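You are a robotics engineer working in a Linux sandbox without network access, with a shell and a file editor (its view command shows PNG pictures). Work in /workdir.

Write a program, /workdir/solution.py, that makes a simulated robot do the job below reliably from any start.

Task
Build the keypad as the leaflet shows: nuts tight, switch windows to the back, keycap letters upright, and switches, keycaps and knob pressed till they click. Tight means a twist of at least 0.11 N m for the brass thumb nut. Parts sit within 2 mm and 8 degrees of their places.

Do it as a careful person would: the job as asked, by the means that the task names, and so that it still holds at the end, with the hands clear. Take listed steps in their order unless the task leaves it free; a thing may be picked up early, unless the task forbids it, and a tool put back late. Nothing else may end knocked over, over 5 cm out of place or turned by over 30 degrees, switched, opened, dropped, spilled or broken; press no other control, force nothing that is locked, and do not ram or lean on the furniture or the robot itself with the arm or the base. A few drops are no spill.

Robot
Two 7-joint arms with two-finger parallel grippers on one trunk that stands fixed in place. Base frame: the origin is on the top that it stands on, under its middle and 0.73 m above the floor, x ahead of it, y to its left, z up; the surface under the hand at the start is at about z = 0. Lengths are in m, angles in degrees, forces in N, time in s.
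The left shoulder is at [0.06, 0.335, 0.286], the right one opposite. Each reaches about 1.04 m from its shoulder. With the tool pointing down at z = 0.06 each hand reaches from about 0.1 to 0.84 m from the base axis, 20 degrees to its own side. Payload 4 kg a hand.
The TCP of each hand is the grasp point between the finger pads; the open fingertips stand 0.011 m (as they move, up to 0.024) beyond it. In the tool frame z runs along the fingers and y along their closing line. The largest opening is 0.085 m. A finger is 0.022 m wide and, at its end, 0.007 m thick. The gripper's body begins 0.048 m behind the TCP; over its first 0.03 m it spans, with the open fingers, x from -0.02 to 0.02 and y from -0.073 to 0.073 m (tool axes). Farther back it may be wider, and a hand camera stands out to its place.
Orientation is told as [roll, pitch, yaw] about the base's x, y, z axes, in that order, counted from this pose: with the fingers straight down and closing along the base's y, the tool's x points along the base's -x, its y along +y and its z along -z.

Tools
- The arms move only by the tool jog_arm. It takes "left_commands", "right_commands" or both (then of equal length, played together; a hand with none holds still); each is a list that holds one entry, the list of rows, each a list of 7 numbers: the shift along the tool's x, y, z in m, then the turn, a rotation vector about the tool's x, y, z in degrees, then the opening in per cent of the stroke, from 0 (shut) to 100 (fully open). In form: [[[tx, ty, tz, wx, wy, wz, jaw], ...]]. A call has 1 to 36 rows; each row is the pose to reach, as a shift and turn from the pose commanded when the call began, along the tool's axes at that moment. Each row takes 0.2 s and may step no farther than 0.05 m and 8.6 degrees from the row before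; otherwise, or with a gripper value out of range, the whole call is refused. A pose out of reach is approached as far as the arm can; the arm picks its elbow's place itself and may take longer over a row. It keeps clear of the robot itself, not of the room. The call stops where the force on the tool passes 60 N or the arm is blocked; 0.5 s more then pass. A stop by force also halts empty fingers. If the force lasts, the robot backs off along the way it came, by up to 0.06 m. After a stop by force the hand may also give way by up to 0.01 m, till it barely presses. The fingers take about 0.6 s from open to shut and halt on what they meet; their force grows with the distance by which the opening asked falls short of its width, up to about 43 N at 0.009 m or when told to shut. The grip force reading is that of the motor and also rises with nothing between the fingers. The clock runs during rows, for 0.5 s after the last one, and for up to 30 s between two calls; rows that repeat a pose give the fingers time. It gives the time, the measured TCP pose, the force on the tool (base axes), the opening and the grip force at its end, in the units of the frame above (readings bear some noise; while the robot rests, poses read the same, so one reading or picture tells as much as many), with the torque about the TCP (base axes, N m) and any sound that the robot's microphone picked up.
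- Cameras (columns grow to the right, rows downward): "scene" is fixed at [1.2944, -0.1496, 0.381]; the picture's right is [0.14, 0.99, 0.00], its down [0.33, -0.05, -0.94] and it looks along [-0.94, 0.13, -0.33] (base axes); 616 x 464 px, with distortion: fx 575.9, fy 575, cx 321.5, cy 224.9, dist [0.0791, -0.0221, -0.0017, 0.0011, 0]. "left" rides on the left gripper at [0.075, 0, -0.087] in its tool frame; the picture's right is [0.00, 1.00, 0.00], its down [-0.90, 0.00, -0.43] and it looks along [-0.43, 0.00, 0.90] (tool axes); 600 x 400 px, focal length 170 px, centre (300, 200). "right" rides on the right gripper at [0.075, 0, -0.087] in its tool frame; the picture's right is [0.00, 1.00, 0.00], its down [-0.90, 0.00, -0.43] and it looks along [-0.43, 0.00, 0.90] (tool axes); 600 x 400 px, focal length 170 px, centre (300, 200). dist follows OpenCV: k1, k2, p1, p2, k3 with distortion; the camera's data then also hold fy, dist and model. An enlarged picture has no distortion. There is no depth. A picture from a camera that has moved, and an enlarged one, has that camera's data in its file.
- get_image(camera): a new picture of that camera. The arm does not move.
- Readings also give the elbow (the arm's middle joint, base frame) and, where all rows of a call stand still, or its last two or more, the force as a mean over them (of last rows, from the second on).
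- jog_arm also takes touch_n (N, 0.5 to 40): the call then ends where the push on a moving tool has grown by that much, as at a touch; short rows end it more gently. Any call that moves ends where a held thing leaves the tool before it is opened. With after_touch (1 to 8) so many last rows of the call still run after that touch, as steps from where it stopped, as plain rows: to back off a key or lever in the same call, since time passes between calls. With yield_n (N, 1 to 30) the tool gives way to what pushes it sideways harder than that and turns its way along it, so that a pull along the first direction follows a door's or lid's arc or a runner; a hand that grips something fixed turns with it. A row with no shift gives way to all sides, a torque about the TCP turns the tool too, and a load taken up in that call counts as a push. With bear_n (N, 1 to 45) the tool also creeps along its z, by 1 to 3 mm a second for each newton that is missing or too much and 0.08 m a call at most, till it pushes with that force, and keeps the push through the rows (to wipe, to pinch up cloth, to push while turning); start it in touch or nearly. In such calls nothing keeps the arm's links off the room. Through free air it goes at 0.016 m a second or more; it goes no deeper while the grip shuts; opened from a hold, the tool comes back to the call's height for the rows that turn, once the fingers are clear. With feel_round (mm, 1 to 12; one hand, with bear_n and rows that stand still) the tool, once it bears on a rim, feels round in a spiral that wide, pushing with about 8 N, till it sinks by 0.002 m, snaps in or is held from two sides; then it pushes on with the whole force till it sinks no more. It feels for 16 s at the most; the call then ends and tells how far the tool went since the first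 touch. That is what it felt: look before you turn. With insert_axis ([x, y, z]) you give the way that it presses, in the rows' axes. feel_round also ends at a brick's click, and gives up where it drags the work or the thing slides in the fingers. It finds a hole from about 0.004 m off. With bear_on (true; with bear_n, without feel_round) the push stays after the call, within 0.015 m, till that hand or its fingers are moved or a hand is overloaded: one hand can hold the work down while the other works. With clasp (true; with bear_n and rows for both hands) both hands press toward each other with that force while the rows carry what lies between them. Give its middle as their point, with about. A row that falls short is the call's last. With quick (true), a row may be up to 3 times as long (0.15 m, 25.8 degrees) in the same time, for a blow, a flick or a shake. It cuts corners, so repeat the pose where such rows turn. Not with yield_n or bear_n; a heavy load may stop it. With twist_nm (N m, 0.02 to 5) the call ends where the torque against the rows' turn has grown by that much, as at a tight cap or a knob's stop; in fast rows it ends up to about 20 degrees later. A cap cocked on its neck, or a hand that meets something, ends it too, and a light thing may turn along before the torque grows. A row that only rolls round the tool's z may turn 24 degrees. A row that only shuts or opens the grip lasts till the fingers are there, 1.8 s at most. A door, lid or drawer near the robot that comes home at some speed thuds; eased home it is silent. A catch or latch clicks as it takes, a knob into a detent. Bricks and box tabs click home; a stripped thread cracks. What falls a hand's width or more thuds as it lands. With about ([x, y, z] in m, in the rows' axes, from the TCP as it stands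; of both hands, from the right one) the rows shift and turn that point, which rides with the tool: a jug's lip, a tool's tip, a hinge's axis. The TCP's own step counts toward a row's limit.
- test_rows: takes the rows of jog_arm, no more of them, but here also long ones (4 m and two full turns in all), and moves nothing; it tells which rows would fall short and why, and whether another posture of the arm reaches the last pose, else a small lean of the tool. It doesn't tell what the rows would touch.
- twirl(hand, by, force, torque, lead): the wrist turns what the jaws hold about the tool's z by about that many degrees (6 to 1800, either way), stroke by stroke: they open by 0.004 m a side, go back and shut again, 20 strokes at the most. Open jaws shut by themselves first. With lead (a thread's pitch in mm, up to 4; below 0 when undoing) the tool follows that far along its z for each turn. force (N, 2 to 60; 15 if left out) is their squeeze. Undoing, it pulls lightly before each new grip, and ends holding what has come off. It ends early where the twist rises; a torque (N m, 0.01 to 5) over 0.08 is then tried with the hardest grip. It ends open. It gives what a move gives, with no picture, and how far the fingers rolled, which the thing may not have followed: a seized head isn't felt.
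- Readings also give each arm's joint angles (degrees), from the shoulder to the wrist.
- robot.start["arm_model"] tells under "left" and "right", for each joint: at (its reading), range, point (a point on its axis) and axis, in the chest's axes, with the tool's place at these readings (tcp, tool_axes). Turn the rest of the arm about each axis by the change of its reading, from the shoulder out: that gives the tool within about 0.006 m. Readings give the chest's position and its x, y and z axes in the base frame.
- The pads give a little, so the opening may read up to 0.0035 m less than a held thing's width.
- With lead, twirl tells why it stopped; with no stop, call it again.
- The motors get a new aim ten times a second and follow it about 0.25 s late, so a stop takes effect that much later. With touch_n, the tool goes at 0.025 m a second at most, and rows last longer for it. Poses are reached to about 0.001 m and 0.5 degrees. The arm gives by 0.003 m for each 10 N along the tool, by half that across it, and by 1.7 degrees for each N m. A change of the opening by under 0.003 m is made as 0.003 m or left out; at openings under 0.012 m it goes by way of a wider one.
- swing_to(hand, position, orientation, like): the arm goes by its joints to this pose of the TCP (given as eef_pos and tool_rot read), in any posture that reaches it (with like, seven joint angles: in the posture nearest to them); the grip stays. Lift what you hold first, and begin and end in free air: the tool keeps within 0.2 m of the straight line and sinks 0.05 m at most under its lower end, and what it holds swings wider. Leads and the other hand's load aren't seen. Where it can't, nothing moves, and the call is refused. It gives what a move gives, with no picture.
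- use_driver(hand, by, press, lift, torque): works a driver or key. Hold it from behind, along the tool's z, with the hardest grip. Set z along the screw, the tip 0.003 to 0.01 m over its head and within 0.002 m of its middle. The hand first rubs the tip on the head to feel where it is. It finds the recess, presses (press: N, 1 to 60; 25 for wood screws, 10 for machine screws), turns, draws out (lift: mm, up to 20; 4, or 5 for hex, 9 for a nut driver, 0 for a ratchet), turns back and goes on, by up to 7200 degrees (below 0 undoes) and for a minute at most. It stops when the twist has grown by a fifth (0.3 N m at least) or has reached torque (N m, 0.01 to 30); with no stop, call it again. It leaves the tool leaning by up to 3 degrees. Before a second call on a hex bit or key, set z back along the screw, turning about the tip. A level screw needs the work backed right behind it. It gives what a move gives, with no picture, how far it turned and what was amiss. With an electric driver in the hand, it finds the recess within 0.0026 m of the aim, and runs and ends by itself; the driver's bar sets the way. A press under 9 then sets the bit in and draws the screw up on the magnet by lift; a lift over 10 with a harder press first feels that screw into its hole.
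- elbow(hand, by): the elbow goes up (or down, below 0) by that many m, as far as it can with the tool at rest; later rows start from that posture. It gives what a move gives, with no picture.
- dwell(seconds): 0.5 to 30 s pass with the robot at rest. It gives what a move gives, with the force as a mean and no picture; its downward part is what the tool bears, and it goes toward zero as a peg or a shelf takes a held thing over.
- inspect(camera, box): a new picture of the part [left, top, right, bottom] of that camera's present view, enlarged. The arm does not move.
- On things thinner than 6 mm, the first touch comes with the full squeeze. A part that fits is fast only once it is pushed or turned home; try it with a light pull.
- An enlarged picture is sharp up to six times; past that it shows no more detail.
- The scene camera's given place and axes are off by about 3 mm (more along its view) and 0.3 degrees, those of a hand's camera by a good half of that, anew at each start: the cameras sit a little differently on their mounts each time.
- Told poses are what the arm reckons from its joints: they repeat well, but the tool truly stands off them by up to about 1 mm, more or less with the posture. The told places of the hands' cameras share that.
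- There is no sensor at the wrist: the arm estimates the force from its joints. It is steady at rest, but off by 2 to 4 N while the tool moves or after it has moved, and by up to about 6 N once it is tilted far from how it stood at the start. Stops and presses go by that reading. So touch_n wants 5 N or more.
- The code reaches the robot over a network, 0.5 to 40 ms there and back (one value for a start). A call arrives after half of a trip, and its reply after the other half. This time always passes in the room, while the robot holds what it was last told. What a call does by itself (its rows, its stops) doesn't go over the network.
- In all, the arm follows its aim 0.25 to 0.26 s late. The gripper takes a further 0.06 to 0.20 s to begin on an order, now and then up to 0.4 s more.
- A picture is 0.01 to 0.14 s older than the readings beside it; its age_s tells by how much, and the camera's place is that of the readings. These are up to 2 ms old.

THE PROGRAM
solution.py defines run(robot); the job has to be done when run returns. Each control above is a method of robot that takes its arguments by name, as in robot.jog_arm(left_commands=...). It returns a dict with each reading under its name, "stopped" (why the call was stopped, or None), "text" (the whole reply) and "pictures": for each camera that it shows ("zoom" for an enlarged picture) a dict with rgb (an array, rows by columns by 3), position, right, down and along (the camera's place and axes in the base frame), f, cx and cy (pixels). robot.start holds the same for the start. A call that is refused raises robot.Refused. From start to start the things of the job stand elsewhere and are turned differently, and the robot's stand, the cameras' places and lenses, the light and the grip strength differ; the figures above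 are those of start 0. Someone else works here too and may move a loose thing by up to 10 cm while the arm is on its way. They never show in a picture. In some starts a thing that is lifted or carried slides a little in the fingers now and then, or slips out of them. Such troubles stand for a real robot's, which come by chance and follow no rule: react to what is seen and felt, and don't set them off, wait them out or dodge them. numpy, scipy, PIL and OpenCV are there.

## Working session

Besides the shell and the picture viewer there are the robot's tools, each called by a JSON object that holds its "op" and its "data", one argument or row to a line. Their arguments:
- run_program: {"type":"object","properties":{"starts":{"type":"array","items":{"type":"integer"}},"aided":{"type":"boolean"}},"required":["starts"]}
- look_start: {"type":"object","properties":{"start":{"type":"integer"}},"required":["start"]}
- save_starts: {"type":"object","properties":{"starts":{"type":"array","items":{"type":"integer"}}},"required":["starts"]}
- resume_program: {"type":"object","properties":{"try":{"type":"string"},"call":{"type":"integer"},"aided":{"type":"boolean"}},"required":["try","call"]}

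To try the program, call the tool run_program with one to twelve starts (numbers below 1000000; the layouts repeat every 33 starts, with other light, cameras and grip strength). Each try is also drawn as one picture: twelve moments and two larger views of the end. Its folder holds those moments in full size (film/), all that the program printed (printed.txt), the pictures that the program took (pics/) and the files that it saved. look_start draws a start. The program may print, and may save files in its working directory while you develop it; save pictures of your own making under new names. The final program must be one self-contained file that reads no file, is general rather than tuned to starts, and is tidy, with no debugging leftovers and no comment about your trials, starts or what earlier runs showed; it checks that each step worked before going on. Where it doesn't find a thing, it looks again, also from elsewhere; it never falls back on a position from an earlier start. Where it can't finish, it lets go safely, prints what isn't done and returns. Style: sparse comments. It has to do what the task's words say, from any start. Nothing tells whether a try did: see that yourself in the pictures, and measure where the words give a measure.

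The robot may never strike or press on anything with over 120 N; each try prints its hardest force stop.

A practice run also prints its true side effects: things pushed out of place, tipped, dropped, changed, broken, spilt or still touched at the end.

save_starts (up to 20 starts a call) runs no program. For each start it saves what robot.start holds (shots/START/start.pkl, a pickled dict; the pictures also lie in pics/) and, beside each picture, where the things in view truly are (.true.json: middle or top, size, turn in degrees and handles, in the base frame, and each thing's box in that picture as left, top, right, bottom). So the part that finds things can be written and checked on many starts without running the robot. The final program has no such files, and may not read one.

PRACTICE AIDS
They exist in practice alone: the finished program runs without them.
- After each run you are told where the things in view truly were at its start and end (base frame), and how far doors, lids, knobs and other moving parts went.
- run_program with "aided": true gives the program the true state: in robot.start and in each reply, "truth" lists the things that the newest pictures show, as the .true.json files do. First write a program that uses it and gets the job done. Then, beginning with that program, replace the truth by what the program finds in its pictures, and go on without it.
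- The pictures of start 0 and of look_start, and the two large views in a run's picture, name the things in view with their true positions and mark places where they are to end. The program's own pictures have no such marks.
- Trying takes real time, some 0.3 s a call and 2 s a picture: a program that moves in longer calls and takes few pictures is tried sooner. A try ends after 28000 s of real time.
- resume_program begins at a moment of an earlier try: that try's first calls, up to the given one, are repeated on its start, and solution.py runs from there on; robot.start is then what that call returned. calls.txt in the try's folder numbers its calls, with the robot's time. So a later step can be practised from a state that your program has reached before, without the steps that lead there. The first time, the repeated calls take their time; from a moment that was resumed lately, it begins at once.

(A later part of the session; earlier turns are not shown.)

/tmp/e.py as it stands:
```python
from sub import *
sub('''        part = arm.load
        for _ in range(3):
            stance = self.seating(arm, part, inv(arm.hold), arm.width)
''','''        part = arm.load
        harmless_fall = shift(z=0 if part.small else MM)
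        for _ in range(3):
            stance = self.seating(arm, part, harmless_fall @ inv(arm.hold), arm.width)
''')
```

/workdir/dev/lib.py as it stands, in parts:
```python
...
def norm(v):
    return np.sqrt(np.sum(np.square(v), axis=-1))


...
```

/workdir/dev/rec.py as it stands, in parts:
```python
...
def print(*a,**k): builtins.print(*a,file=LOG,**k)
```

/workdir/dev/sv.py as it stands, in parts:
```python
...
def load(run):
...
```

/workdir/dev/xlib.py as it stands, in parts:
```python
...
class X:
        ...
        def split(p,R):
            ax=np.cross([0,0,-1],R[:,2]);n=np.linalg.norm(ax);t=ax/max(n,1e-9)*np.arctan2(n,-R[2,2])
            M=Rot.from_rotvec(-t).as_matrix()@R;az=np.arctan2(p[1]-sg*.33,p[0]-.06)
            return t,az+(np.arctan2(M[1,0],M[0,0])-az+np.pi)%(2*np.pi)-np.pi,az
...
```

```bash
cd /workdir/dev; cat src/50_handle.py; cat off.py off2.py
```

```text
# ---------------------------------------------------------------- picking and placing

PLAY = 4 * MM
Stance = namedtuple("Stance", "cost arm at grip width play joints")


class Handler(Finder):
    def crowding(self, stance, part, obstacles):
        """A cost for how near the hand comes to things; inf if it would touch any."""
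        T, opening = stance.at @ stance.grip, stance.width + 2 * stance.play
        hand, around = hand_bulk(opening, max(stance.width - 2 * MM, 0)), hand_bulk(opening, stance.width + 2 * MM)
        near = gaps(placed(T, hand), obstacles, 3 * MM)
        if (near.min() < 0.1 * MM or not stance.arm.load and clearance(placed(stance.grip, around), part.bulk) < 0.5 * MM
                or clearance(placed(np.array([T @ BACK, UP @ T]), hand), obstacles) < 0.009):
            return np.inf
        elbow_room = clearance(stance.arm.bulk(stance.joints, []), obstacles, 0.04)
        return np.sum((1 - near / (3 * MM)) ** 2) + (4 - 100 * elbow_room if elbow_room > 0.01 else np.inf)

    def cheapest(self, part, arms, poses, grips, widths, costs, play, onward=lambda arm, i, k: 0):
        """The best way for a hand to hold a part in one of some poses, or None."""
        tools, obstacles, options, best = poses[:, None] @ grips, self.obstacles(part), [], None
        costs = costs + np.where(lowest(placed(tools, hand_bulk(max(widths) + 2 * play, max(widths)))) > 0.6 * MM, 0, np.inf)
        i, k = np.nonzero(np.isfinite(costs))
        for arm in arms:
            T = tools[i, k]
            cost, joints = arm.reach(T, T @ BACK, UP @ T)
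            cost += costs[i, k] + np.abs(joints - arm.joints).max(-1) / 200 + self.staleness(T, 0.01)
            options += [(cost[n], arm, n, joints[n]) for n in np.flatnonzero(np.isfinite(cost))]
        limit = np.inf
        for cost, arm, n, joints in sorted(options, key=first):
            if cost >= limit:
                break
            stance = Stance(cost, arm, poses[i[n]], grips[k[n]], widths[k[n]], play, joints)
            cost += self.crowding(stance, part, obstacles)
            cost += onward(arm, i[n], k[n]) if cost < limit else 0
            if cost < limit:
                T = tools[i[n], k[n]]
                path = np.array([arm.follow(joints, each) for each in (T, T @ BACK, UP @ T)])
                if arm.leeway(path).min() > 3 and clearance(arm.bulk(path, []), obstacles) >= 0.01:
                    limit, best = cost, stance._replace(cost=cost)
        return best

    def seating(self, arm, part, grip, width):
        """How a hand with this grip brings the part onto its seat, or None."""
        if part is self.base or angle(grip[:3, 2], -Z) > 15:
            return None
        return self.cheapest(part, [arm], self.base.at @ part.seat @ part.twins, grip[None], [width], 0, MM)

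    def releases(self, poses, grips, width):
        """For each pose with each grip, how far the part would fall when let go of, and the cost."""
        tools = poses[:, None] @ grips
        tilt, lean = np.degrees(np.arccos(np.clip(np.broadcast_arrays(poses[:, None, 2, 2], -tools[..., 2, 2]), -1, 1)))
        fall = np.maximum(0.8 * MM - lowest(placed(tools, hand_bulk(width + 2 * PLAY, width))), 0)
        level = np.abs(tools[..., 2, 1]) < 0.15
        return fall, np.where(level & (fall < 4 * MM), tilt / 5 + (lean / 45) ** 2 + fall / MM, np.inf)

    def grasps(self, part):
        """Two finders of grasps for a part at a pose: with one it goes straight to its seat, with the other aside."""
        @cache
        def seating(arm, k):
            stance = self.seating(arm, part, part.grips[k], part.widths[k])
            return stance.cost if stance else np.inf

        def straight(T, play):
            return self.cheapest(part, self.arms, T @ part.twins, part.grips, part.widths,
                                 np.where(part.straight, part.costs, np.inf), play, lambda arm, i, k: seating(arm, k))

        def aside(T, play):
            costs = part.costs + self.releases(part.ways_down, part.grips, part.widths.max())[1].min(0)
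            return self.cheapest(part, self.arms, T @ part.twins, part.grips, part.widths, costs, play)

        return straight, aside

    def plan(self, part):
        for play, grasp in itertools.product((PLAY, 1.5 * MM), self.grasps(part)):
            if stance := grasp(part.at, play):
                return stance
        return part.small and self.snatching(part)

    def snatching(self, part):
        """Any grasp that gets a small part out of a tight place, with the pads on its outermost corners."""
        options = []
        for yaw in range(0, 360, 10):
            corners = apply(turn(Z, -yaw) @ part.at, part.shape.corners) / MM
            y = corners[:, 1]
            outer = corners[(y > y.max() - 0.3) | (y < y.min() + 0.3)]
            middle, (length, width, height) = (outer.min(0) + outer.max(0)) / 2, np.ptp(outer, axis=0)
            grips = pinches(width, (0,), middle, (length / 2 + 2, height / 2), range(-60, 61, 15), (1.5, 3, 4.5, 6), OFFSETS)
            options += [(inv(part.at) @ turn(Z, yaw) @ grip, width * MM, 3 * cost + length) for grip, _, cost in grips]
        return self.cheapest(part, self.arms, part.at[None], *map(np.array, zip(*options)), 2 * MM)

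    def approach(self, arm, T, joints):
        off, turned = apart(arm.aim, T)
        if off < 0.01 and turned < 10:
            arm.move(T)
        else:
            self.travel(arm, T, joints)

    def poking(self, part, arms, points, leans, costs=0, onward=lambda arm, tool: 0):
        """How shut fingers can stand at one of some points, given in a part's frame, or None."""
        tools = np.array([turn(Z, heading(part.at) + bearing) @ turn(Y, lean) @ turn(Z, yaw) @ DOWN @ shift(z=-fingertip(0))
                          for lean in leans for bearing in range(0, 360 if lean else 1, 45) for yaw in SQUARE])
        tools[:, 2, 3] += 0.6 * MM - lowest(placed(tools, hand_bulk(2 * MM)))
        costs = np.add.outer(np.broadcast_to(costs, len(points)), 10 * (1 + tools[:, 2, 2])).ravel()
        tools = np.concatenate([pose(point) @ tools for point in apply(part.at, points)])
        return self.cheapest(part, arms, part.at[None], inv(part.at) @ tools, np.zeros(len(tools)), costs, MM,
                             lambda arm, i, k: onward(arm, tools[k]))

    def poke(self, stance, height):
        arm, tool = stance.arm, stance.at @ stance.grip
        arm.grip(0)
        self.approach(arm, UP @ tool, stance.joints)
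        arm.move(shift(z=height) @ tool, 0.005, touch_n=15)

    def shove(self, part):
        """Pushes a part that no hand can take toward open room, with shut fingers."""
        def room(way):
            return sum(weight * clearance(placed(pose(step * way) @ part.at, part.bulk), things, 0.03)
                       for step in steps for weight, things in ((3, self.fixed()), (1, obstacles)))

        def lane(arm, tool):
            tools = np.array([pose(step * side) @ tool for side in (Z, way) for step in steps])
            hand = placed(np.r_[tools, [UP @ tools[-1]]], hand_bulk(2 * MM))
            return arm.reach(tool, tools[-1], UP @ tools[-1])[0] if clearance(hand, obstacles) > MM else np.inf

        obstacles, corners = self.obstacles(part)[1:], apply(part.at, part.shape.corners)
        outline, steps = ConvexHull((corners - part.middle)[:, :2]).equations, np.linspace(0.005, 0.04, 8)
        heights = np.arange(2 * MM, max(corners[:, 2].max() - 2 * MM, 3 * MM), 2 * MM)
        for way in sorted((turn(Z, a)[:3, 0] for a in range(0, 360, 15)), key=room, reverse=True)[:14]:
            edge = np.min(-outline[:, 2] / np.maximum(-outline[:, :2] @ way[:2], 1e-6))
            points = np.array([(*(part.middle - (edge + gap) * way)[:2], z) for gap in (0.012, 0.018) for z in heights])
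            if stance := self.poking(part, self.arms, apply(inv(part.at), points), (0, 25, 50), 200 * points[:, 2], lane):
                self.tried += [stance.at @ stance.grip] * 3
                self.poke(stance, 0)
                stance.arm.move(pose(steps[-1] * way) @ stance.arm.aim, 0.004, touch_n=10)
                stance.arm.move(UP @ stance.arm.aim, 0.008)
                part.at = pose((steps[-1] - 6 * MM) * way) @ part.at
                return

    def pick(self, part):
        for spot in [spot for spot in self.spots if norm(spot.point - part.middle) < 0.04 and spot.strength > 0.4]:
            if spot in self.spots:
                self.study(spot)
        for _ in range(3):
            stance, before = self.plan(part), part.at
            if not stance:
                if part.found_anew and clearance(placed(part.at, part.bulk), self.fixed()) > -4 * MM:
                    self.shove(part)
                self.forget(part)
                raise Trouble(f"no hand can take the {part.name}")
            arm, tool = stance.arm, stance.at @ stance.grip
            arm.grip(stance.width + 2 * stance.play)
            self.approach(arm, tool @ BACK, stance.joints)
            self.review(arm, part)
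            moved = part.at @ inv(before)
            off, turned = apart(tool, moved @ tool)
            if off < 3 * MM and turned < 6:
                break
        tool = moved @ tool
        arm.move(tool, 0.005, touch_n=12)
        if MM < (inv(arm.tool) @ tool)[2, 3] < 2.5 * MM:
            arm.move(pose((tool - arm.tool)[:3, 3]) @ tool)
        if (inv(arm.tool) @ tool)[2, 3] > 1.5 * MM or apart(arm.tool, tool)[0] > 2.5 * MM:
            self.tried += [tool] * 3
            arm.move(tool @ BACK, 0.008)
            self.forget(part)
            self.rummage(part, part.missed_at)
            raise Trouble(f"the fingers met something at the {part.name}")
        self.tried.append(tool)
        arm.take(part, stance.width)
        arm.hold = pose((inv(arm.tool) @ tool)[:3, 3] * [1, 0, 1]) @ inv(stance.grip)
        part.at, part.known = None, False
        arm.move(UP @ tool, 0.008)
        self.check_hold(arm)
        return arm

    def check_hold(self, arm, least=0.4):
        """Measures how the part sits in the fingers."""
        part, guess = arm.load, arm.tool @ arm.hold
        views, axes, pinch = self.views(arm, part, guess), arm.tool[:3, :3], apply(inv(arm.hold), 0.02 * Z)
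        T, agreement = fit(part.detail, guess, views, (2, 0.3, 1, 0.5, 3, 0.5), 1.5 * MM, axes)
        if agreement < 0.75:
            loose = (8, 0.03, 8, 1, 40, 1)
            for x, z, pitch in itertools.product((0, -3, 3), (0, 4), (0, -20, 20)):
                start = nudged(guess, np.r_[axes @ (x, 0, z) * MM, np.radians(pitch) * axes[:, 1]], pinch)
                start = fit(part.shape, start, views, loose, 4 * MM, axes)[0]
                slid, better = fit(part.detail, guess, views, loose, 2 * MM, axes, start=start)
                better -= 0.1 + apart(guess, slid)[1] / 300
                if better > agreement:
                    T, agreement = slid, better
        if agreement < least:
            raise Trouble(f"the {part.name} sits badly in the fingers")
        arm.hold = inv(arm.tool) @ T

    def sites(self, part):
        """Free poses on the table that both hands reach, each with a cost."""
        points = np.array([(x, y, 0) for x in np.arange(0.2, 0.65, 0.015) for y in np.arange(-0.3, 0.31, 0.015)])
        obstacles, (length, depth, _) = self.obstacles(part)[1:], part.shape.half
        spine = [(x * (length - depth), 0, 0.01) for x in ((0,) if part.small else np.linspace(-1, 1, 5))]
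        for yaw in range(0, 180, 20):
            laid = points + apply(turn(Z, yaw), spine)[:, None]
            room = np.min([norm(np.maximum(np.abs(apply(inv(box), laid)) - box[3, :3], 0)) - box[3, 3]
                           for box in obstacles], (0, 1)) - depth
            cost = 100 * np.maximum(0.05 - room, 0) + 10 * norm(points - (0.4, 0, 0))
            cost[room < 0.008] = np.inf
            for _ in range(5):
                k = cost.argmin()
                if cost[k] < np.inf:
                    yield from ((flat(*points[k], yaw + back), cost[k]) for back in (0, 180))
                cost[norm(points - points[k]) < 0.06] = np.inf

    def put_aside(self, arm, drawback=None):
        """Lays the held part down, as nearly upright as the grip allows, and best where it can go on to its seat."""
        def onward(arm, i, k):
            if drawback:
                return 3 * drawback(poses[i])
            return 0 if poses[i, 2, 2] < 0.8 or straight(pose(poses[i, :3, 3] * (1, 1, 0)) @ turn(Z, heading(poses[i])), PLAY) else 2.5

        part, grip, obstacles = arm.load, inv(arm.hold)[None], self.obstacles()[1:]
        ways = np.array([*part.ways_down, part.grounded(DOWN @ arm.hold)])
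        falls, costs = (column[:, 0] for column in self.releases(ways, grip, arm.width))
        costs[-1] = 100 if part.small or np.isinf(costs[0]) else np.inf
        options = [(site @ shift(z=fall) @ T, cost + more + 2 * (site @ T)[0, 2]) for site, more in self.sites(part)
                   for T, fall, cost in zip(ways, falls, costs) if cost < np.inf
                   and (part.small or clearance(placed(site @ T, part.bulk), obstacles) > 0.007)]
        poses, costs = np.array([T for T, _ in options]), np.array([[cost] for _, cost in options])
        straight = self.grasps(part)[0]
        stance = options and self.cheapest(part, [arm], poses, grip, [arm.width], costs, PLAY, onward)
        if not stance:
            raise Trouble(f"there is no room for the {part.name}")
        self.approach(arm, UP @ stance.at @ stance.grip, stance.joints)
        self.check_hold(arm, 0)
        arm.move(shift(z=-0.5 * MM) @ stance.at @ inv(arm.hold), 0.004, touch_n=10)
        self.let_go(arm, stance.at, PLAY)
        self.forget(part)

    def let_go(self, arm, T, play):
        arm.grip(arm.width + 2 * play)
        arm.load.at, arm.load = T, None
        arm.move(arm.aim @ BACK, 0.008)
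import sys,glob,os,re,json
from lib import *
np.set_printoptions(precision=2,suppress=True,linewidth=200)
PL=plate_shape(); PL.above(3); PL=PL.done()
def view(f):
    p=json.load(open(f[:-3]+'json')); p['rgb']=cv2.imread(f)[...,::-1]; return View(p,np.eye(4),np.ones(3))
def measure(f,x,y,yaw,wide=False):
    v=view(f); best=None
    for dx,dy,da in ([(0,0,0)] if not wide else itertools.product((-3,0,3),(-4,0,4),(-3,0,3))):
        g=flat((x+dx)*MM,(y+dy)*MM,15.6*MM,yaw+da)
        T,a=fit(PL,g,[v],(3,3,1,.01,.01,2),2*MM)
        if best is None or a>best[1]: best=T,a
    T,a=best; out={}
    u=np.arange(-60,61)*.1; G=np.stack(np.meshgrid(u,u),-1)
    for c,k in KEYS.items():
        px=v.project(apply(T,np.dstack([G+k,0*G[...,0]])*MM))
        if px[35:86,35:86].min()<0 or (px[35:86,35:86]>v.size).any(): continue
        rgb=v.sample(v.rgb,px); green=v.sample(np.float32(v.likeness('green')),px)>.5; grey=rgb.mean(2)
        if green.mean()<.25: continue
        lvl=np.median(rgb[...,1][green]); dark=(rgb[...,1]<.6*lvl)&~(green&(rgb[...,1]>.5*lvl))
        S=np.float32(dark)-np.float32(green&~dark)
        K=np.float32(np.hypot(*np.meshgrid(*[np.arange(-31,32)*.1]*2))); K=np.float32(K<2.5)-np.float32((K>=2.5)&(K<3.1))
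        R=cv2.matchTemplate(S,K,cv2.TM_CCORR); j,i=np.unravel_index(R.argmax(),R.shape)
        if R.max()>.6*np.abs(K).sum(): out[c[0]]=np.array([i-29,j-29])*.1
    return T,a,out
def pics(d):
    ins=[int(l.split()[0]) for l in open(d+'/calls.txt') if 'inspect' in l]
    return dict(zip(ins,sorted(glob.glob(d+'/pics/*zoom.png'),key=lambda f:int(os.path.basename(f).split('_')[0]))))
if __name__=='__main__':
    m=pics('/workdir/runs/043_start234')
    for n,p in [(185,(260,30,180)),(186,(260,30,180)),(218,(260,30,180)),(232,(259,30,180)),(242,(259,30,180)),(257,(259,30,180)),(263,(259,30,180)),(269,(259,30,180)),(275,(258,31,178)),(281,(257,35,175)),(286,(257,35,175)),(365,(257,35,175)),(409,(255,28,177)),(432,(255,29,175)),(460,(255,29,175))]:
        T,a,o=measure(m[n],*p,True); print(n,T[:3,3]/MM,'%.1f %.2f'%(heading(T),a),*[f'{k}{v}' for k,v in o.items()])
from off import *
from rp import Replay
for f in sorted(glob.glob('/workdir/runs/0[234]*_start*/log.txt')):
    d=os.path.dirname(f); L=open(f).read().split('\n')
    try: R=Replay(d[-12:].replace('start','').lstrip('/s'))
    except Exception as e: continue
    k=[i for i,l in enumerate(L) if ' plan green switch' in l]
    if not k or not R.files: continue
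    l=[l for l in L[k[0]:] if ' sight' in l][0]
    m=re.match(r'#(\d+) .*?\[\s*(\S+)\s+(\S+)\s+(\S+)\s*\] y(\S+)',l); n=int(m.group(1))
    if n-1 not in R.files: continue
    T,a,o=measure(R.files[n-1],float(m.group(2)),float(m.group(3)),float(m.group(5)))
    F=[];cur=''
    for l in L:
        m=re.search(r' plan (\w+ \w+|knob) ',l); cur=m.group(1) if m else cur
        m=re.search(r' press (True|False) F\[\s*(\S+)\s+(\S+)\s+(\S+)\s*\]',l)
        if m and 'switch' in cur: F.append(cur[0]+'%.0f'%float(m.group(4))+'!'*(m.group(1)=='False'))
    print(d[-12:],'%.2f'%a,*[f'{k}{v}' for k,v in o.items() if k in 'ybp'],'|',*F)
```

View /workdir/shots/29/pics/000_right.png

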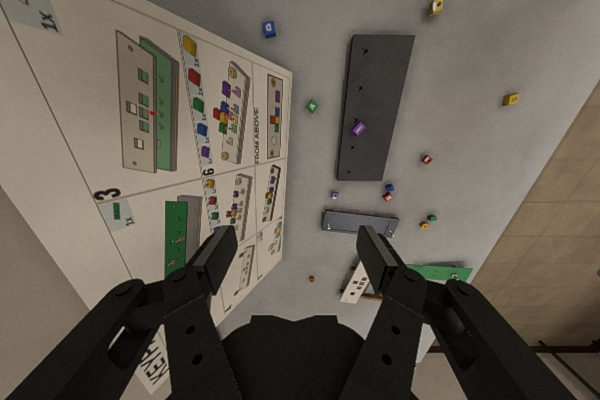

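```bash
cd /workdir; python3 - <<'P'
import cv2,numpy as np
a=cv2.imread('shots/29/pics/000_scene.png'); 
b=cv2.imread('shots/30/pics/000_right.png')
a=cv2.resize(a,None,fx=2,fy=2,interpolation=cv2.INTER_CUBIC); b=cv2.resize(b,(a.shape[1],int(400*a.shape[1]/600)),interpolation=cv2.INTER_CUBIC)
cv2.imwrite('/tmp/pv.png',np.vstack([a,b]))
P
ls pics sv | head -40
```

```text
pics:

sv:
30_36.pkl
30_37.pkl
30_41.pkl
30_42.pkl
30_43.pkl
30_46.pkl
30_50.pkl
30_62.pkl
31_33.pkl
31_34.pkl
31_49.pkl
31_61.pkl
31_65.pkl
31_71.pkl
31_72.pkl
31_89.pkl
31_90.pkl
31_95.pkl
32_101.pkl
32_106.pkl
32_110.pkl
32_111.pkl
32_113.pkl
32_114.pkl
32_117.pkl
32_118.pkl
32_119.pkl
32_122.pkl
```

View /tmp/pv.png

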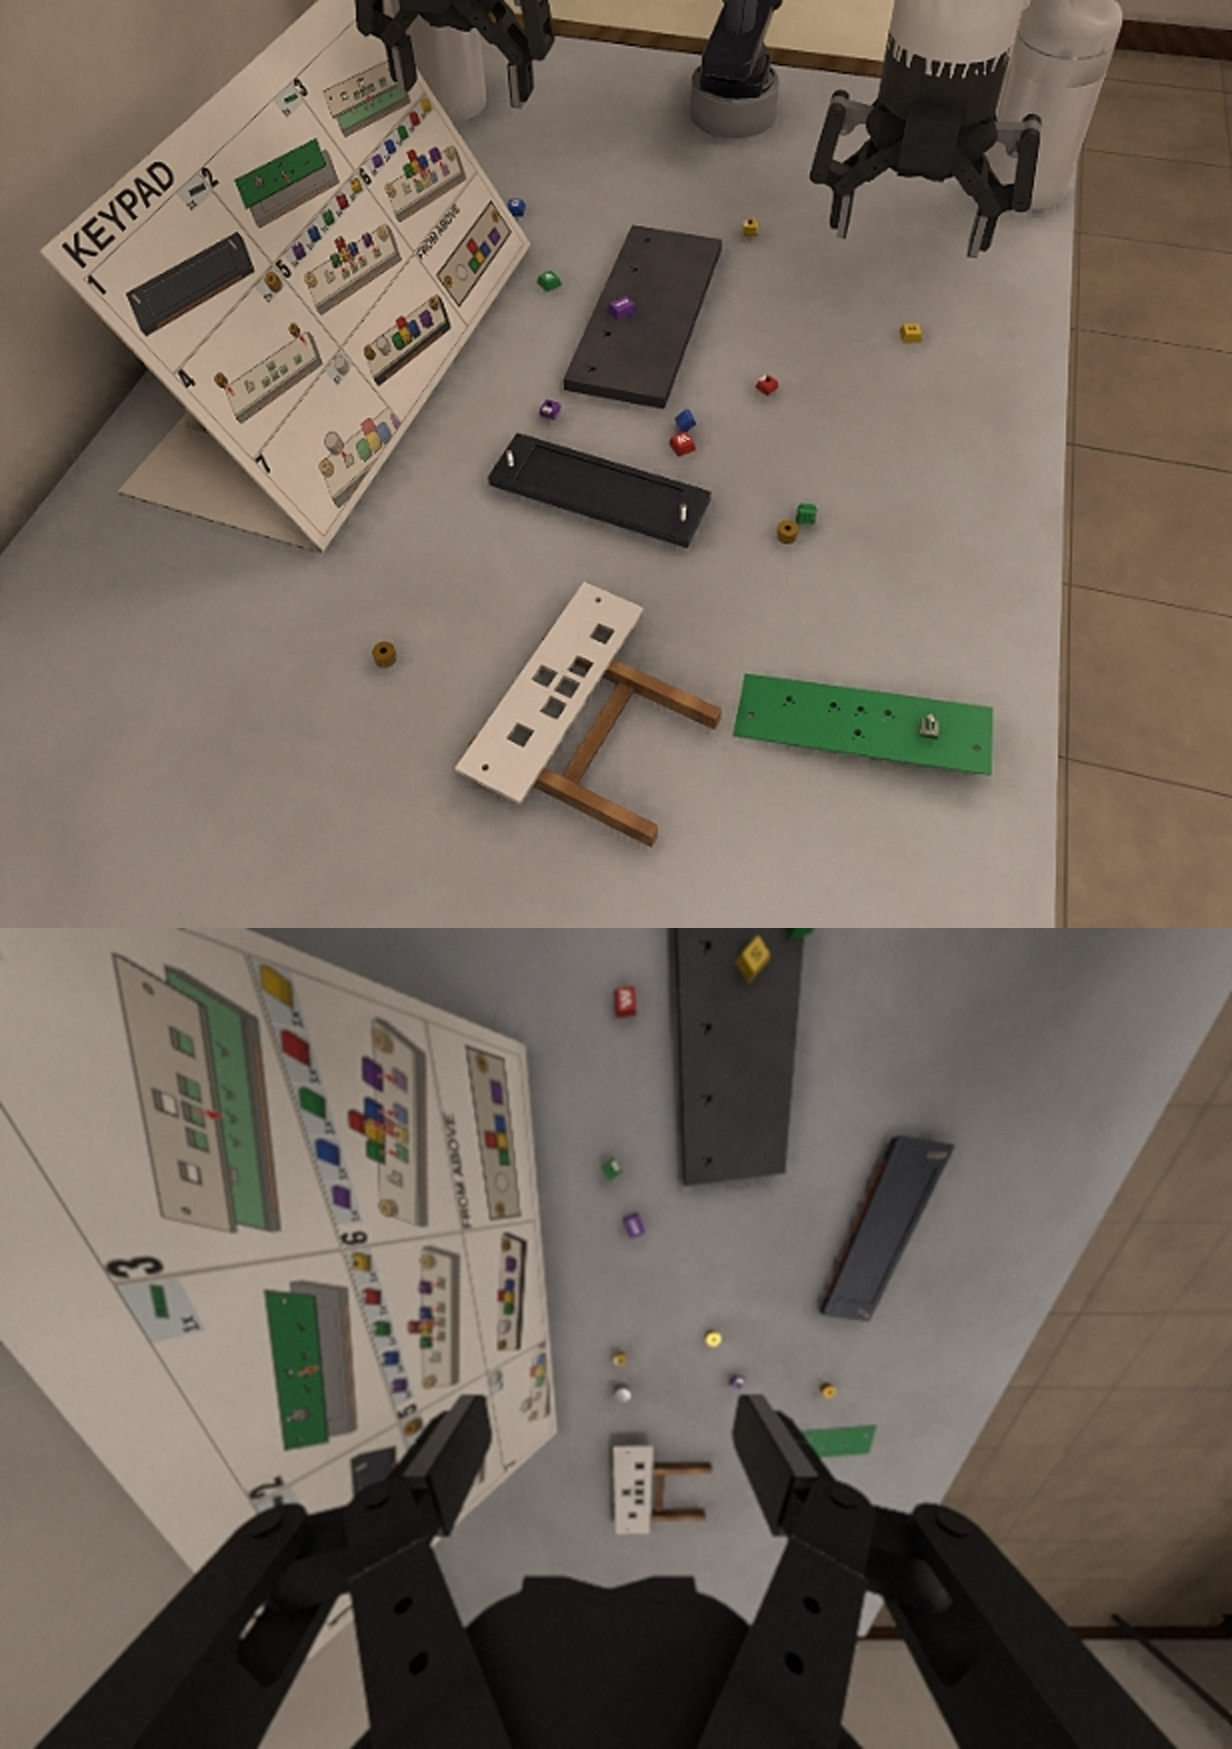

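```bash
cd /workdir/dev; cat lite.py rl.py; cat rec.py; cat dbg.py | head -120; cat ts.py; cat sub.py
```

```text
_run = run


class _Spy:
    def __init__(self, robot):
        self._r, self.n = robot, 0
        self.start, self.Refused = robot.start, robot.Refused

    def __getattr__(self, name):
        def f(**a):
            try:
                r = getattr(self._r, name)(**a)
            except self.Refused as e:
                print(f"#{self.n} refused {name} {str(e)[:120]}")
                raise
            self.n += 1
            text = r["text"]
            with open("replies.txt", "a") as o:
                o.write(f"#{self.n} {name} {str(a)[:300]}\n{text}\n\n")
            if name == "swing_to":
                off = np.linalg.norm(np.array(r[a["hand"] + "_eef_pos"]) - a["position"])
                if r["stopped"] or off > 0.01:
                    print(f"#{self.n} swing off {off:.3f} {r['stopped']}")
            if "left the tool" in text:
                print(f"#{self.n} left the tool")
            return r
        return f


def run(robot):
    spy = _Spy(robot)
    call = Arm.call

    def logged(self, control, **a):
        load = self.load
        try:
            return call(self, control, **a)
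        except Trouble:
            if load and not self.load:
                print(f"#{spy.n} LOST {load.name} in {control} z{self.tool[2, 3]:.3f}")
            raise
    Arm.call = logged
    _run(spy)
import sys,re
run,a,b=sys.argv[1],int(sys.argv[2]),int(sys.argv[3])
r,s=run.split('_')
T=open(f'/workdir/runs/{int(r):03d}_start{s}/replies.txt').read().split('\n\n#')
std=re.compile(r'^(clock|left_|right_|chest|left joints|right joints)')
for t in T:
    L=t.lstrip('#').split('\n'); n=int(L[0].split()[0]); name=L[0].split()[1]
    if not a<=n<=b: continue
    if name=='inspect': print(n,'insp',end=' | ' ); continue
    h='left' if ("left_commands" in L[0] or "'hand': 'left'" in L[0]) else 'right'
    d={l.split(':')[0]:l.split(':',1)[1].strip() for l in L[1:] if ':' in l}
    ex=[l[:90] for l in L[1:] if l.strip() and not std.match(l)]
    print(n,name[0],h[0],d.get('clock'),d.get(h+'_eef_pos'),d.get(h+'_tool_rot'),'F',d.get(h+'_contact_force'),'w',d.get(h+'_gripper_width'),*ex)
import pickle,time,traceback
np.set_printoptions(precision=2,suppress=True,linewidth=200)
T0=time.time();LIMIT=6500
class TimeUp(BaseException): pass
class Rec:
    def __init__(s,r):
        s.prefix=None
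        if r.start['clock']>0:
            import sys;sys.path.insert(0,'/workdir/dev');from rp import Replay
            a,n=open('/workdir/dev/resume.txt').read().split();s.prefix=(a,int(n));r=Hybrid(Replay(a),int(n),r)
        s.r=r;s.start=r.start;s.Refused=r.Refused;s.log=[];s.n=0
    def __getattr__(s,n):
        f=getattr(s.r,n)
        def g(**k):
            s.n+=1
            if time.time()-T0>LIMIT: raise TimeUp()
            try: r=f(**k)
            except s.Refused as e: s.log.append((n,k,str(e)));raise
            s.log.append((n,k,{**r,'pictures':{c:{a:b for a,b in p.items() if a!='rgb'} for c,p in r.get('pictures',{}).items()}}));s.last=r
            return r
        return g
    def save(s): pickle.dump((s.start,s.log,s.prefix),open('rec.pkl','wb'))
def show(a,tag=''):
    r=a.readings
    extra=[l for l in r['text'].split('\n') if not l.startswith(('left_','right_','chest','clock','left joints allow','right joints allow'))]
    print(tag,'#%d'%a.robot.n,'t',r['clock'],a.tool[:3,3]/MM,'F',a.read('contact_force'),'w %.1f'%(a.opening/MM),a.read('grasp_force'),[e[:200].split(": the force on the tool ch")[0] for e in extra])
def truth(B,*names):
    T={}
    for c in ('scene','left','right'):
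        for t in B.robot.get_image(camera=c)['truth']: T[t['name'],tuple(t['centre'])]=t
    for t in T.values():
        if any(n in t['name'] for n in names): print('   truth',t['name'],t['centre'],t['yaw'],t['tilt'],t['foot_top_z'])
    return list(T.values())
NAMES={'base':'keypad base','board':'keypad circuit board','plate':'switch plate','nut':'brass thumb nut','knob':'volume knob'}
def tname(p): return NAMES.get(p.kind) or p.name.replace('switch','key switch')
class Hybrid:
    def __init__(s,old,n,new): s.old,s.N,s.new,s.start=old,n,new,old.start;s.Refused=old.Refused=new.Refused
    def __getattr__(s,name): return getattr(s.old if s.old.n<s.N else s.new,name)
import builtins,os
LOG=None if os.getcwd().endswith('dev') else open('log.txt','w',buffering=1)
def print(*a,**k): builtins.print(*a,file=LOG,**k)
OUT=''
_fit=fit
LAST={}
def fit(shape,guess,views,*a,**k):
    r=_fit(shape,guess,views,*a,**k)
    if not(LAST and LAST['views'] is views and LAST['shape'] is shape and LAST['ag']>r[1]): LAST.update(shape=shape,guess=guess,views=views,T=r[0],ag=r[1],screens=k.get('screens',()))
    return r
def hook(cls,name,after):
    f=getattr(cls,name)
    def g(s,*a,**k):
        t0=time.process_time();r=None
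        try: r=f(s,*a,**k);return r
        except Trouble as e: r=e;raise
        finally:
            try: msg=after(s,r,*a)
            except Exception as e: msg='?'+repr(e)
            if name in('locate','identify','review','check_hold','sight_keypad','height') and LAST: overlay(OUT+'o%d%s'%(s.robot.n,'h'*(name=='height')))
            if msg is not None: print('#%d t%.0f/%.0f'%(s.robot.n,s.arms[0].readings['clock'],time.time()-T0),name,msg,'!! %s'%r if isinstance(r,Trouble) else '','cpu%.0f'%(time.process_time()-t0) if time.process_time()-t0>4 else '')
    setattr(cls,name,g)
def fitmsg(R=np.eye(3)):
    L=LAST;m=L['shape'].middle
    return 'ag%.2f d%s r%s'%(L['ag'],np.round(R.T@(apply(L['T'],m)-apply(L['guess'],m))/MM,1),np.round(np.degrees(R.T@rotvec(L['T']@inv(L['guess']))),1))
def pz(T): return '%s y%.0f t%.0f'%(np.round(T[:3,3]/MM,1),heading(T),angle(T[:3,2],Z)) if T is not None else 'None'
def st(r): return '%s c%.1f lean%.0f pitch%.0f tip%s'%(r.arm.name[0],r.cost,angle((r.at@r.grip)[:3,2],-Z),angle(r.grip[:3,2],-Z),np.round(apply(r.grip,fingertip(r.width)*Z)/MM,1)) if isinstance(r,Stance) else ''
hook(Finder,'survey',lambda s,r:'%d spots'%len(s.spots))
hook(Finder,'locate',lambda s,r,p,v:p.name+' '+pz(r))
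hook(Finder,'identify',lambda s,r,c,pt,v:r[0].name+' '+pz(r[1]) if r else 'nothing %s %s'%(c[0].paint,pt))
hook(Finder,'review',lambda s,r,a,p:p.name+' '+pz(p.at)+' ag%.2f'%LAST['ag'])
hook(Handler,'plan',lambda s,r,p:p.name+' '+st(r))
_ch=Handler.check_hold
def ch(s,a,*x):
    g=a.tool@a.hold;_ch(s,a,*x);T=a.tool@a.hold;LAST.update(shape=a.load.detail,guess=g,T=T,ag=_fit(a.load.detail,T,LAST['views'],[.01]*6)[1])
Handler.check_hold=ch
hook(Handler,'check_hold',lambda s,r,a,*_:'w%.1f '%(a.opening/MM)+fitmsg(a.tool[:3,:3]))
hook(Builder,'height',lambda s,r,a,p:p.name+' %.2f '%(r/MM)+fitmsg())
hook(Builder,'poke',lambda s,r,t,*_:st(t))
_ti=Arm.tighten
def ti(s,d):
    r=_ti(s,d);print('#%d'%s.robot.n,'  twirl',[l[:70] for l in s.robot.log[-2][2]['text'].split('\n') if not l.startswith(('left','right','chest','clock'))]);return r
Arm.tighten=ti
hook(Builder,'awkwardness',lambda s,r,T:'%.1f %s'%(r,pz(T)))
hook(Handler,'put_aside',lambda s,r,a,*_:'')
hook(Builder,'sight_keypad',lambda s,r,a,*_:pz(s.base.at)+' '+fitmsg())
hook(Builder,'press',lambda s,r,a:'%s F%s'%(r,a.read('contact_force')))
_jog=Arm.jog
def jog(s,poses,*x,**o):
    r=_jog(s,poses,*x,**o)
    if o.get('touch_n')==15 and s.load or r['stopped'] or 'heard' in r['text'] and 'snap' not in r['text']: print('#%d'%s.robot.n,'  jog err',np.round((inv(poses[-1])@s.tool)[:3,3]/MM,1),'F',s.read('contact_force')@s.tool[:3,:3],str(r['stopped'])[:40],[l for l in r['text'].split('\n') if 'heard' in l])
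    return r
Arm.jog=jog
def overlay(name,size=520):
    L=LAST;ims=[]
    for v in L['views'][:4]:
        sh,T=L['shape'],L['T'];m=match_edges(sh,T,v,3,L['screens']);ok=(np.abs(edge_terms(sh,T,v,m)[0])<1.5)&(m[3]>.2)
        px=v.project(apply(T,sh.at[m[0]]));c=np.clip(v.project(apply(T,sh.corners)),0,v.size);lo,hi=c.min(0)-25,c.max(0)+25;s=size/(hi-lo).max()
        im=cv2.warpAffine(v.rgb*(.75+.25*v.free[...,None]),np.array([[s,0,-lo[0]*s],[0,s,-lo[1]*s]]),tuple(np.int32((hi-lo)*s)))
        im=np.uint8(np.clip((im/200)**.75*255,0,255))[...,::-1].copy()
        for p,o in zip((px-lo)*s,ok): cv2.circle(im,tuple(np.int32(p*16)),20,(255,255,0) if o else (255,0,255),-1,cv2.LINE_AA,4)
        ims.append(np.pad(im,((0,size+1-im.shape[0]),(0,0),(0,0))))
    cv2.imwrite(name+'.jpg',np.hstack(ims))
_call=Arm.call
def call(s,*a,**k):
    try: return _call(s,*a,**k)
    except Trouble: print('#%d'%s.robot.n,'LOST in',a[0],'w%.1f'%(s.opening/MM),'z%.0f'%(s.tool[2,3]/MM),'left the tool' in s.readings['text']);raise
Arm.call=call
hook(Builder,'push_home',lambda s,r,p:'%s %s'%(p.name,r))
_ch2=Handler.check_hold
def ch2(s,a,*x):
    _ch2(s,a,*x);T=a.tool@a.hold
    if apart(T,read_letter(a.load,T,LAST['views'][0]))[1]>10: print('#%d'%s.robot.n,'LETTER DIFFERS',a.load.name)
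Handler.check_hold=ch2
def attempt(s,step,*a):
    try: step(*a)
    except (Trouble,s.robot.Refused) as e: print('#%d'%s.robot.n,'TROUBLE',getattr(a[0],'name','') if a else '',':',e)
    except (ValueError,cv2.error): print('#%d'%s.robot.n,'TROUBLE bug');traceback.print_exc(limit=-3,file=LOG)
Builder.attempt=attempt
hook(Handler,'shove',lambda s,r,p:p.name+' '+pz(p.at))
hook(Finder,'compare',lambda s,r,a,p:'%s q%.2f d%s'%(p.name,r[1],np.round((r[0]-p.at)[:3,3]/MM,1)) if p.mounted else None)
import glob,sys,re
for d in sorted(glob.glob('/workdir/runs/%03d_*'%int(sys.argv[1]))):
    L=open(d+'/log.txt').read().split('\n');out=[];skip=False
    for l in L:
        if 'DROP' in l or 'LOST' in l: skip=True;out.append(l.split()[0]+' '+('D:'+' '.join(l.split('[')[0].split()[2:]) if 'DROP' in l else 'LOST'))
        elif 'TROUBLE' in l:
            if not skip: out.append(l.split()[0]+' '+l.split(' : ')[-1].replace('is not where it should be','?').replace('the ','')[:34])
            skip=False
        elif re.search('shove|push_home|heard|Error',l): out.append(re.sub(r' t\d+/\d+| +(?= )','',l)[:50])
    print('==',d.split('start')[1],L[-2][:30],len(out),'; '.join(out[:26]))
import glob
def sub(old,new,count=1):
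    hits=[f for f in glob.glob('/workdir/dev/src/*.py') if old in open(f).read()]
    assert len(hits)==1,(hits,old)
    s=open(hits[0]).read();assert count==0 or s.count(old)==count,(s.count(old),old)
    open(hits[0],'w').write(s.replace(old,new))
def cut(a,b,new):
    hits=[f for f in glob.glob('/workdir/dev/src/*.py') if a in open(f).read()]
    assert len(hits)==1,(hits,a)
    s=open(hits[0]).read();assert s.count(a)==1,a;i=s.index(a);j=s.index(b,i+1) if b else len(s)
    open(hits[0],'w').write(s[:i]+new+s[j:])
```

```bash
cd /workdir/dev; cat rp.py | head -80; cat case.py e.py; ls /workdir/runs | tail -40; df -h /workdir | tail -1
```

```text
import pickle,glob,cv2,numpy as np,os,sys
np.set_printoptions(precision=2,suppress=True,linewidth=200)
def folder(n):
    n=str(n)
    if '_' in n: a,b=n.split('_');return '/workdir/runs/%03d_start%s'%(int(a),b)
    return glob.glob('/workdir/runs/%03d_*'%int(n))[0]
class End(BaseException): pass
class Replay:
    class Refused(Exception): pass
    def __init__(s,n,strict=True):
        s.d=folder(n);s.start,s.log,*pre=pickle.load(open(s.d+'/rec.pkl','rb'));s.n=0;s.strict=strict
        files=sorted((f for f in glob.glob(s.d+'/pics/*.png') if not os.path.basename(f).startswith('000_')),key=lambda f:int(os.path.basename(f).split('_')[0]))
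        if pre and pre[0]: files=[f for i,f in Replay(pre[0][0]).files.items() if i<pre[0][1]]+files
        idx=[i for i,(n,k,r) in enumerate(s.log) if not isinstance(r,str) and r['pictures']]
        s.files=dict(zip(idx,files))
        if len(idx)!=len(files): print('pictures',len(idx),'files',len(files))
    def reply(s,i):
        r=s.log[i][2]
        return {**r,'pictures':{c:{**p,'rgb':cv2.imread(s.files[i])[...,::-1].copy()} for c,p in r['pictures'].items()}}
    def __getattr__(s,name):
        def g(**k):
            if s.n>=len(s.log): raise End('end of log')
            n,k0,r=s.log[s.n]
            if n!=name: raise End(f'diverged at {s.n+1}: {name} vs {n}')
            s.n+=1
            if isinstance(r,str): raise s.Refused(r)
            return s.reply(s.n-1)
        return g
def calls(n,a=1,b=9999):
    R=Replay(n)
    for i,(name,k,r) in enumerate(R.log,1):
        if not a<=i<=b: continue
        if name=="inspect": print(i,os.path.basename(R.files.get(i-1,"pic")),k["camera"][0],end=" | ");continue
        h=k.get('hand') or ('left' if 'left_commands' in k else 'right')
        if isinstance(r,str): print('\n',i,name,'REFUSED',r,{a:np.round(b,3) if a!='hand' else b for a,b in k.items()});continue
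        extra=[l[:200] for l in r['text'].split('\n') if not l.startswith(('left_','right_','chest','clock','left joints allow','right joints allow'))]
        arg=np.round(r[h+'_joint angles']) if name=='swing_to' else np.round(np.array(k[h+'_commands'][0][-1])*[1e3,1e3,1e3,1,1,1,.85],1)[[0,1,2,5,6]].tolist() if name=='jog_arm' else ''
        print(i,name[:5],h[0],r['clock'],arg,*[f'{a}={b}' for a,b in k.items() if np.ndim(b)==0 and a!='hand'],'->',np.array(r[h+'_eef_pos'])*1e3,'F',r[h+'_contact_force'],'T',r[h+'_ft_torque'][2],'w%.1f'%(r[h+'_gripper_width']*1e3),*[e[:90] for e in extra])
if __name__=='__main__': calls(sys.argv[1],*map(int,sys.argv[2:]))
CASES=[];VIEWS=[]
_pic=Arm.picture
def pic(s,*a):
    v=_pic(s,*a);v.rec=(s.robot.n,s.mount,s.white,s.tool,s.opening);VIEWS.append(v.rec);return v
Arm.picture=pic
def keep_case(cls,name):
    f=getattr(cls,name)
    def enc(s,x):
        if isinstance(x,Part): return ('P',s.parts.index(x))
        if isinstance(x,Arm): return ('A',s.arms.index(x))
        if isinstance(x,View): return ('V',x.rec)
        if isinstance(x,(list,tuple)): return ('L',[enc(s,y) for y in x])
        return ('O',None if isinstance(x,Shape) or callable(x) else str(x) if isinstance(x,Exception) else x)
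    def g(s,*a):
        c=dict(name=name,n=s.robot.n,args=enc(s,a),fixtures=dict(s.fixtures),area=s.area,readings={k:v for k,v in s.arms[0].readings.items() if k not in('pictures','arm_model','text')},
               spots=[vars(p) for p in s.spots],tried=list(s.tried) if name in('plan','travel','park','put_aside') else [],
               parts=[{k:getattr(p,k) for k in('at','missed_at','laid_to','known','mounted','done')} for p in s.parts],
               arms=[{**{k:getattr(m,k) for k in('mount','white','aim','asked','busy','hold','width','empty')},'load':m.load and s.parts.index(m.load)} for m in s.arms])
        k=len(VIEWS);r=None
        try: r=f(s,*a);return r
        except Trouble as e: r=e;raise
        finally:
            if name not in('travel','park','put_aside') or isinstance(r,Trouble):
                CASES.append({**c,'views':VIEWS[k:],'result':enc(s,r) if name!='plan' else ('O',bool(r)),'after':[p.at for p in s.parts],'holds':[m.hold for m in s.arms]})
    setattr(cls,name,g)
for _n in('locate','identify','review','check_hold','sight_keypad','height','plan','travel','park','put_aside','compare'): keep_case(Builder,_n)
_save=Rec.save
def save(s): _save(s);pickle.dump(CASES,open('cases.pkl','wb'))
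Rec.save=save
def run(robot):
    B=Builder(Rec(robot))
    try: B.build();B.finish()
    except (Exception,TimeUp): traceback.print_exc(limit=-3,file=LOG)
    finally:
        builtins.print('NOT DONE',[p.name for p in B.parts if not p.done][:2]);B.robot.save()
037_start211
037_start212
037_start213
037_start214
037_start215
037_start216
038_start205
039_start205
040_start205
041_start217
041_start218
041_start219
041_start220
041_start221
041_start222
041_start223
041_start224
041_start225
041_start238
042_start226
042_start227
042_start228
042_start229
042_start230
042_start231
042_start232
042_start233
042_start234
042_start235
043_start227
043_start229
043_start230
043_start231
043_start232
043_start233
043_start234
043_start235
044_start234
045_start234
046_start234
/dev/vda        252G   13G   69G  16% /
```

```bash
cd /workdir/dev; cat > snd.py <<'P'
import pickle,glob,collections,re
import numpy as np
C=collections.Counter(); ex={}
for f in sorted(glob.glob('/workdir/runs/0[34]*_start*/rec.pkl')):
    try: start,log,*pre=pickle.load(open(f,'rb'))
    except Exception: continue
    if pre and pre[0]: continue
    for i,(n,k,r) in enumerate(log):
        if isinstance(r,str) or not r.get('heard'): continue
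        if n=='jog_arm':
            h='left' if 'left_commands' in k else 'right'; rows=np.array(k[h+'_commands'][0])
            kind=('rub' if len(rows)==36 else 'lower' if len(rows)==12 else 'touch') if k.get('touch_n') else 'press' if len(rows)==2 and abs(np.linalg.norm(rows[-1,:3])-.0035)<1e-4 else 'grip' if np.abs(rows[:,:6]).max()==0 else 'move'
            kind+=' stopped' if r['stopped'] else ''
        else: kind=n
        key=(re.sub(r'[\d.]+','#',str(r['heard']))[:60],kind); C[key]+=1; ex.setdefault(key,[]).append(f.split('/')[3].replace('start','')+'#%d'%(i+1))
for k,v in sorted(C.items()): print(v,k,ex[k][-4:] if v<30 else '')
P
python3 snd.py; grep -h "push_home" /workdir/runs/0[34]*/log.txt | sed -E 's/^#[0-9]+ t[0-9/]+ //' | awk '{print $(NF-1),$NF}' | sort | uniq -c
```

```text
1 ('snap', 'lower') ['037_205#710']
792 ('snap', 'press') 
1 ('thud', 'lower stopped') ['032_117#835']
9 ('thud', 'swing_to') ['037_215#807', '041_220#492', '041_223#187', '041_223#247']
      4 knob True
      2 nut True
      1 switch True
```

```bash
cd /workdir/runs; grep -B7 "push_home" 0[34]*/log.txt | cut -c1-150 | grep -v "sight_keypad\|check_hold" | head -70; grep -h "push_home" 0[12]*/log.txt | sed -E 's/^#[0-9]+ t[0-9/]+ //' | awk '{print $(NF-1),$NF}' | sort | uniq -c
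```

```text
030_start43/log.txt-#442   jog err [-0.3 -0.1 -3.1] F [-0.75  1.06 -7.56] None []
030_start43/log.txt-#448 t817/2100 press False F[-14.4  -1.3  46.1]  
030_start43/log.txt-#453 t824/2116 height purple switch 1.35 ag0.95 d[-0.  -0.1  0.2] r[ 0.1 -0.1  0.1]  
030_start43/log.txt-#459 t834/2132 press True F[-6.2 -0.3 22.4]  
030_start43/log.txt:#460 t836/2135 push_home purple switch True  
--
035_start14/log.txt-#1243 t1804/2453 compare yellow keycap q0.81 d[ 0.4 -0.3  1.7]  
035_start14/log.txt-#1244 t1804/2454 compare blue keycap q0.81 d[ 0.5 -0.3  1.7]  
035_start14/log.txt-#1245 t1804/2454 compare red keycap q0.79 d[ 0.6 -0.2  1.7]  
035_start14/log.txt-#1246 t1804/2455 compare purple keycap q0.94 d[ 0.5 -0.3  1.7]  
035_start14/log.txt-#1247 t1804/2456 compare knob q0.86 d[-0.3  1.6 -7.1]  
035_start14/log.txt-#1250 t1813/2461 poke l c0.2 lean0 pitch0 tip[ 0.   0.  16.7]  
035_start14/log.txt-#1257 t1819/2481 press False F[-13.2  11.3  47.2]  
035_start14/log.txt:#1258 t1822/2486 push_home knob True  
--
035_start14/log.txt-#1265 t1825/2493 compare yellow keycap q0.88 d[0.3 0.  1.7]  
035_start14/log.txt-#1266 t1825/2493 compare blue keycap q0.78 d[0.5 0.1 1.7]  
035_start14/log.txt-#1267 t1825/2494 compare red keycap q0.70 d[0.6 0.2 1.7]  
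035_start14/log.txt-#1268 t1825/2495 compare purple keycap q0.91 d[0.6 0.1 1.7]  
035_start14/log.txt-#1269 t1825/2495 compare knob q0.85 d[-0.1 -1.2 -7.1]  
035_start14/log.txt-#1272 t1833/2500 poke l c0.2 lean0 pitch0 tip[ 0.   0.  16.7]  
035_start14/log.txt-#1279 t1840/2520 press False F[-16.2  11.1  47.4]  
035_start14/log.txt:#1280 t1842/2524 push_home knob True  
--
035_start31/log.txt-#1017 t1382/1963 compare yellow keycap q0.62 d[ 0.5 -0.1  1.7]  
035_start31/log.txt-#1018 t1382/1964 compare blue keycap q0.59 d[ 0.6 -0.1  1.7]  
035_start31/log.txt-#1019 t1382/1965 compare red keycap q0.78 d[0.6 0.1 1.7]  
035_start31/log.txt-#1020 t1382/1966 compare purple keycap q0.92 d[ 0.6 -0.   1.7]  
035_start31/log.txt-#1021 t1382/1966 compare knob q0.93 d[-0.7  0.3 -7.1]  
035_start31/log.txt-#1024 t1389/1971 poke r c0.2 lean0 pitch0 tip[-0.   0.  16.7]  
035_start31/log.txt-#1030 t1394/1986 press False F[-11.7  -7.9  49.9]  
035_start31/log.txt:#1031 t1397/1989 push_home knob True  
--
035_start7/log.txt-#1113 t1592/2236 compare yellow keycap q0.59 d[-0.1  0.4  1.7]  
035_start7/log.txt-#1114 t1592/2237 compare blue keycap q0.83 d[-0.2  0.4  1.7]  
035_start7/log.txt-#1115 t1592/2237 compare red keycap q0.98 d[-0.3  0.3  1.7]  
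035_start7/log.txt-#1116 t1592/2238 compare purple keycap q0.93 d[-0.3  0.5  1.7]  
035_start7/log.txt-#1117 t1592/2239 compare knob q0.91 d[-0.1 -2.2 -7.1]  
035_start7/log.txt-#1120 t1601/2244 poke r c0.2 lean0 pitch0 tip[-0.  -0.  16.7]  
035_start7/log.txt-#1127 t1608/2264 press False F[-13.3  -9.5  51.2]  
035_start7/log.txt:#1128 t1610/2269 push_home knob True  
--
037_start211/log.txt-#468   twirl ['fingers rolled: 150.0', 'strokes: 2']
037_start211/log.txt-#474   twirl ['fingers rolled: 111.0', 'strokes: 3', 'stopped: the twist at the wrist rose to the torque asked for']
037_start211/log.txt-#482 t649/1224 height right nut 3.20 ag0.89 d[-0.3  0.7  1. ] r[-0.1  0.2  0.1]  
037_start211/log.txt-#487 t661/1274 poke l c0.3 lean0 pitch0 tip[ 0.   0.  12.7]  
037_start211/log.txt:#488 t663/1276 push_home right nut True  
--
037_start213/log.txt-#252 t368/667 height left nut -0.25 ag0.94 d[-0.1 -0.2 -0.3] r[-0.1 -0.2 -0.1]  
037_start213/log.txt-#256   twirl ['fingers rolled: 8.0', 'strokes: 2', 'stopped: the twist at the wrist rose to the torque asked for']
037_start213/log.txt-#264 t387/699 height left nut 2.90 ag0.87 d[ 0.2 -0.5 -1.5] r[-0.   0.1  0.5]  
037_start213/log.txt-#270 t402/719 poke l c0.4 lean0 pitch0 tip[-0.  -0.  12.7]  
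037_start213/log.txt:#271 t404/721 push_home left nut True  
      4 else self.push_home(part)
```

```bash
cd /workdir/dev; grep -n "heard" /workdir/runs/043_start234/replies.txt | head -40; cat /workdir/runs/043_start234/printed.txt | head -40 | cut -c1-120
```

```text
7260:heard: snap
8300:heard: snap
9417:heard: snap
9908:heard: snap
11994:heard: snap
12396:heard: snap
13504:heard: snap
13905:heard: snap
19317:heard: snap
the board is not where it should be
#773 swing off 0.027 stopped (left hand): the held thing left the tool; the commanded pose is now the measured one
#773 left the tool
#773 LOST blue keycap in swing_to z0.094
the blue keycap is not where it should be
the purple keycap does not go in
the purple keycap does not go in
the purple keycap does not go in
the purple keycap does not go in
the purple keycap does not go in
#1258 refused swing_to it found no way there; nothing moved
the purple keycap is not where it should be
the purple keycap is not to be found
#1950 refused swing_to it found no way there; nothing moved
the purple keycap is not where it should be
the purple keycap is not to be found
Not done: purple keycap, knob.
```

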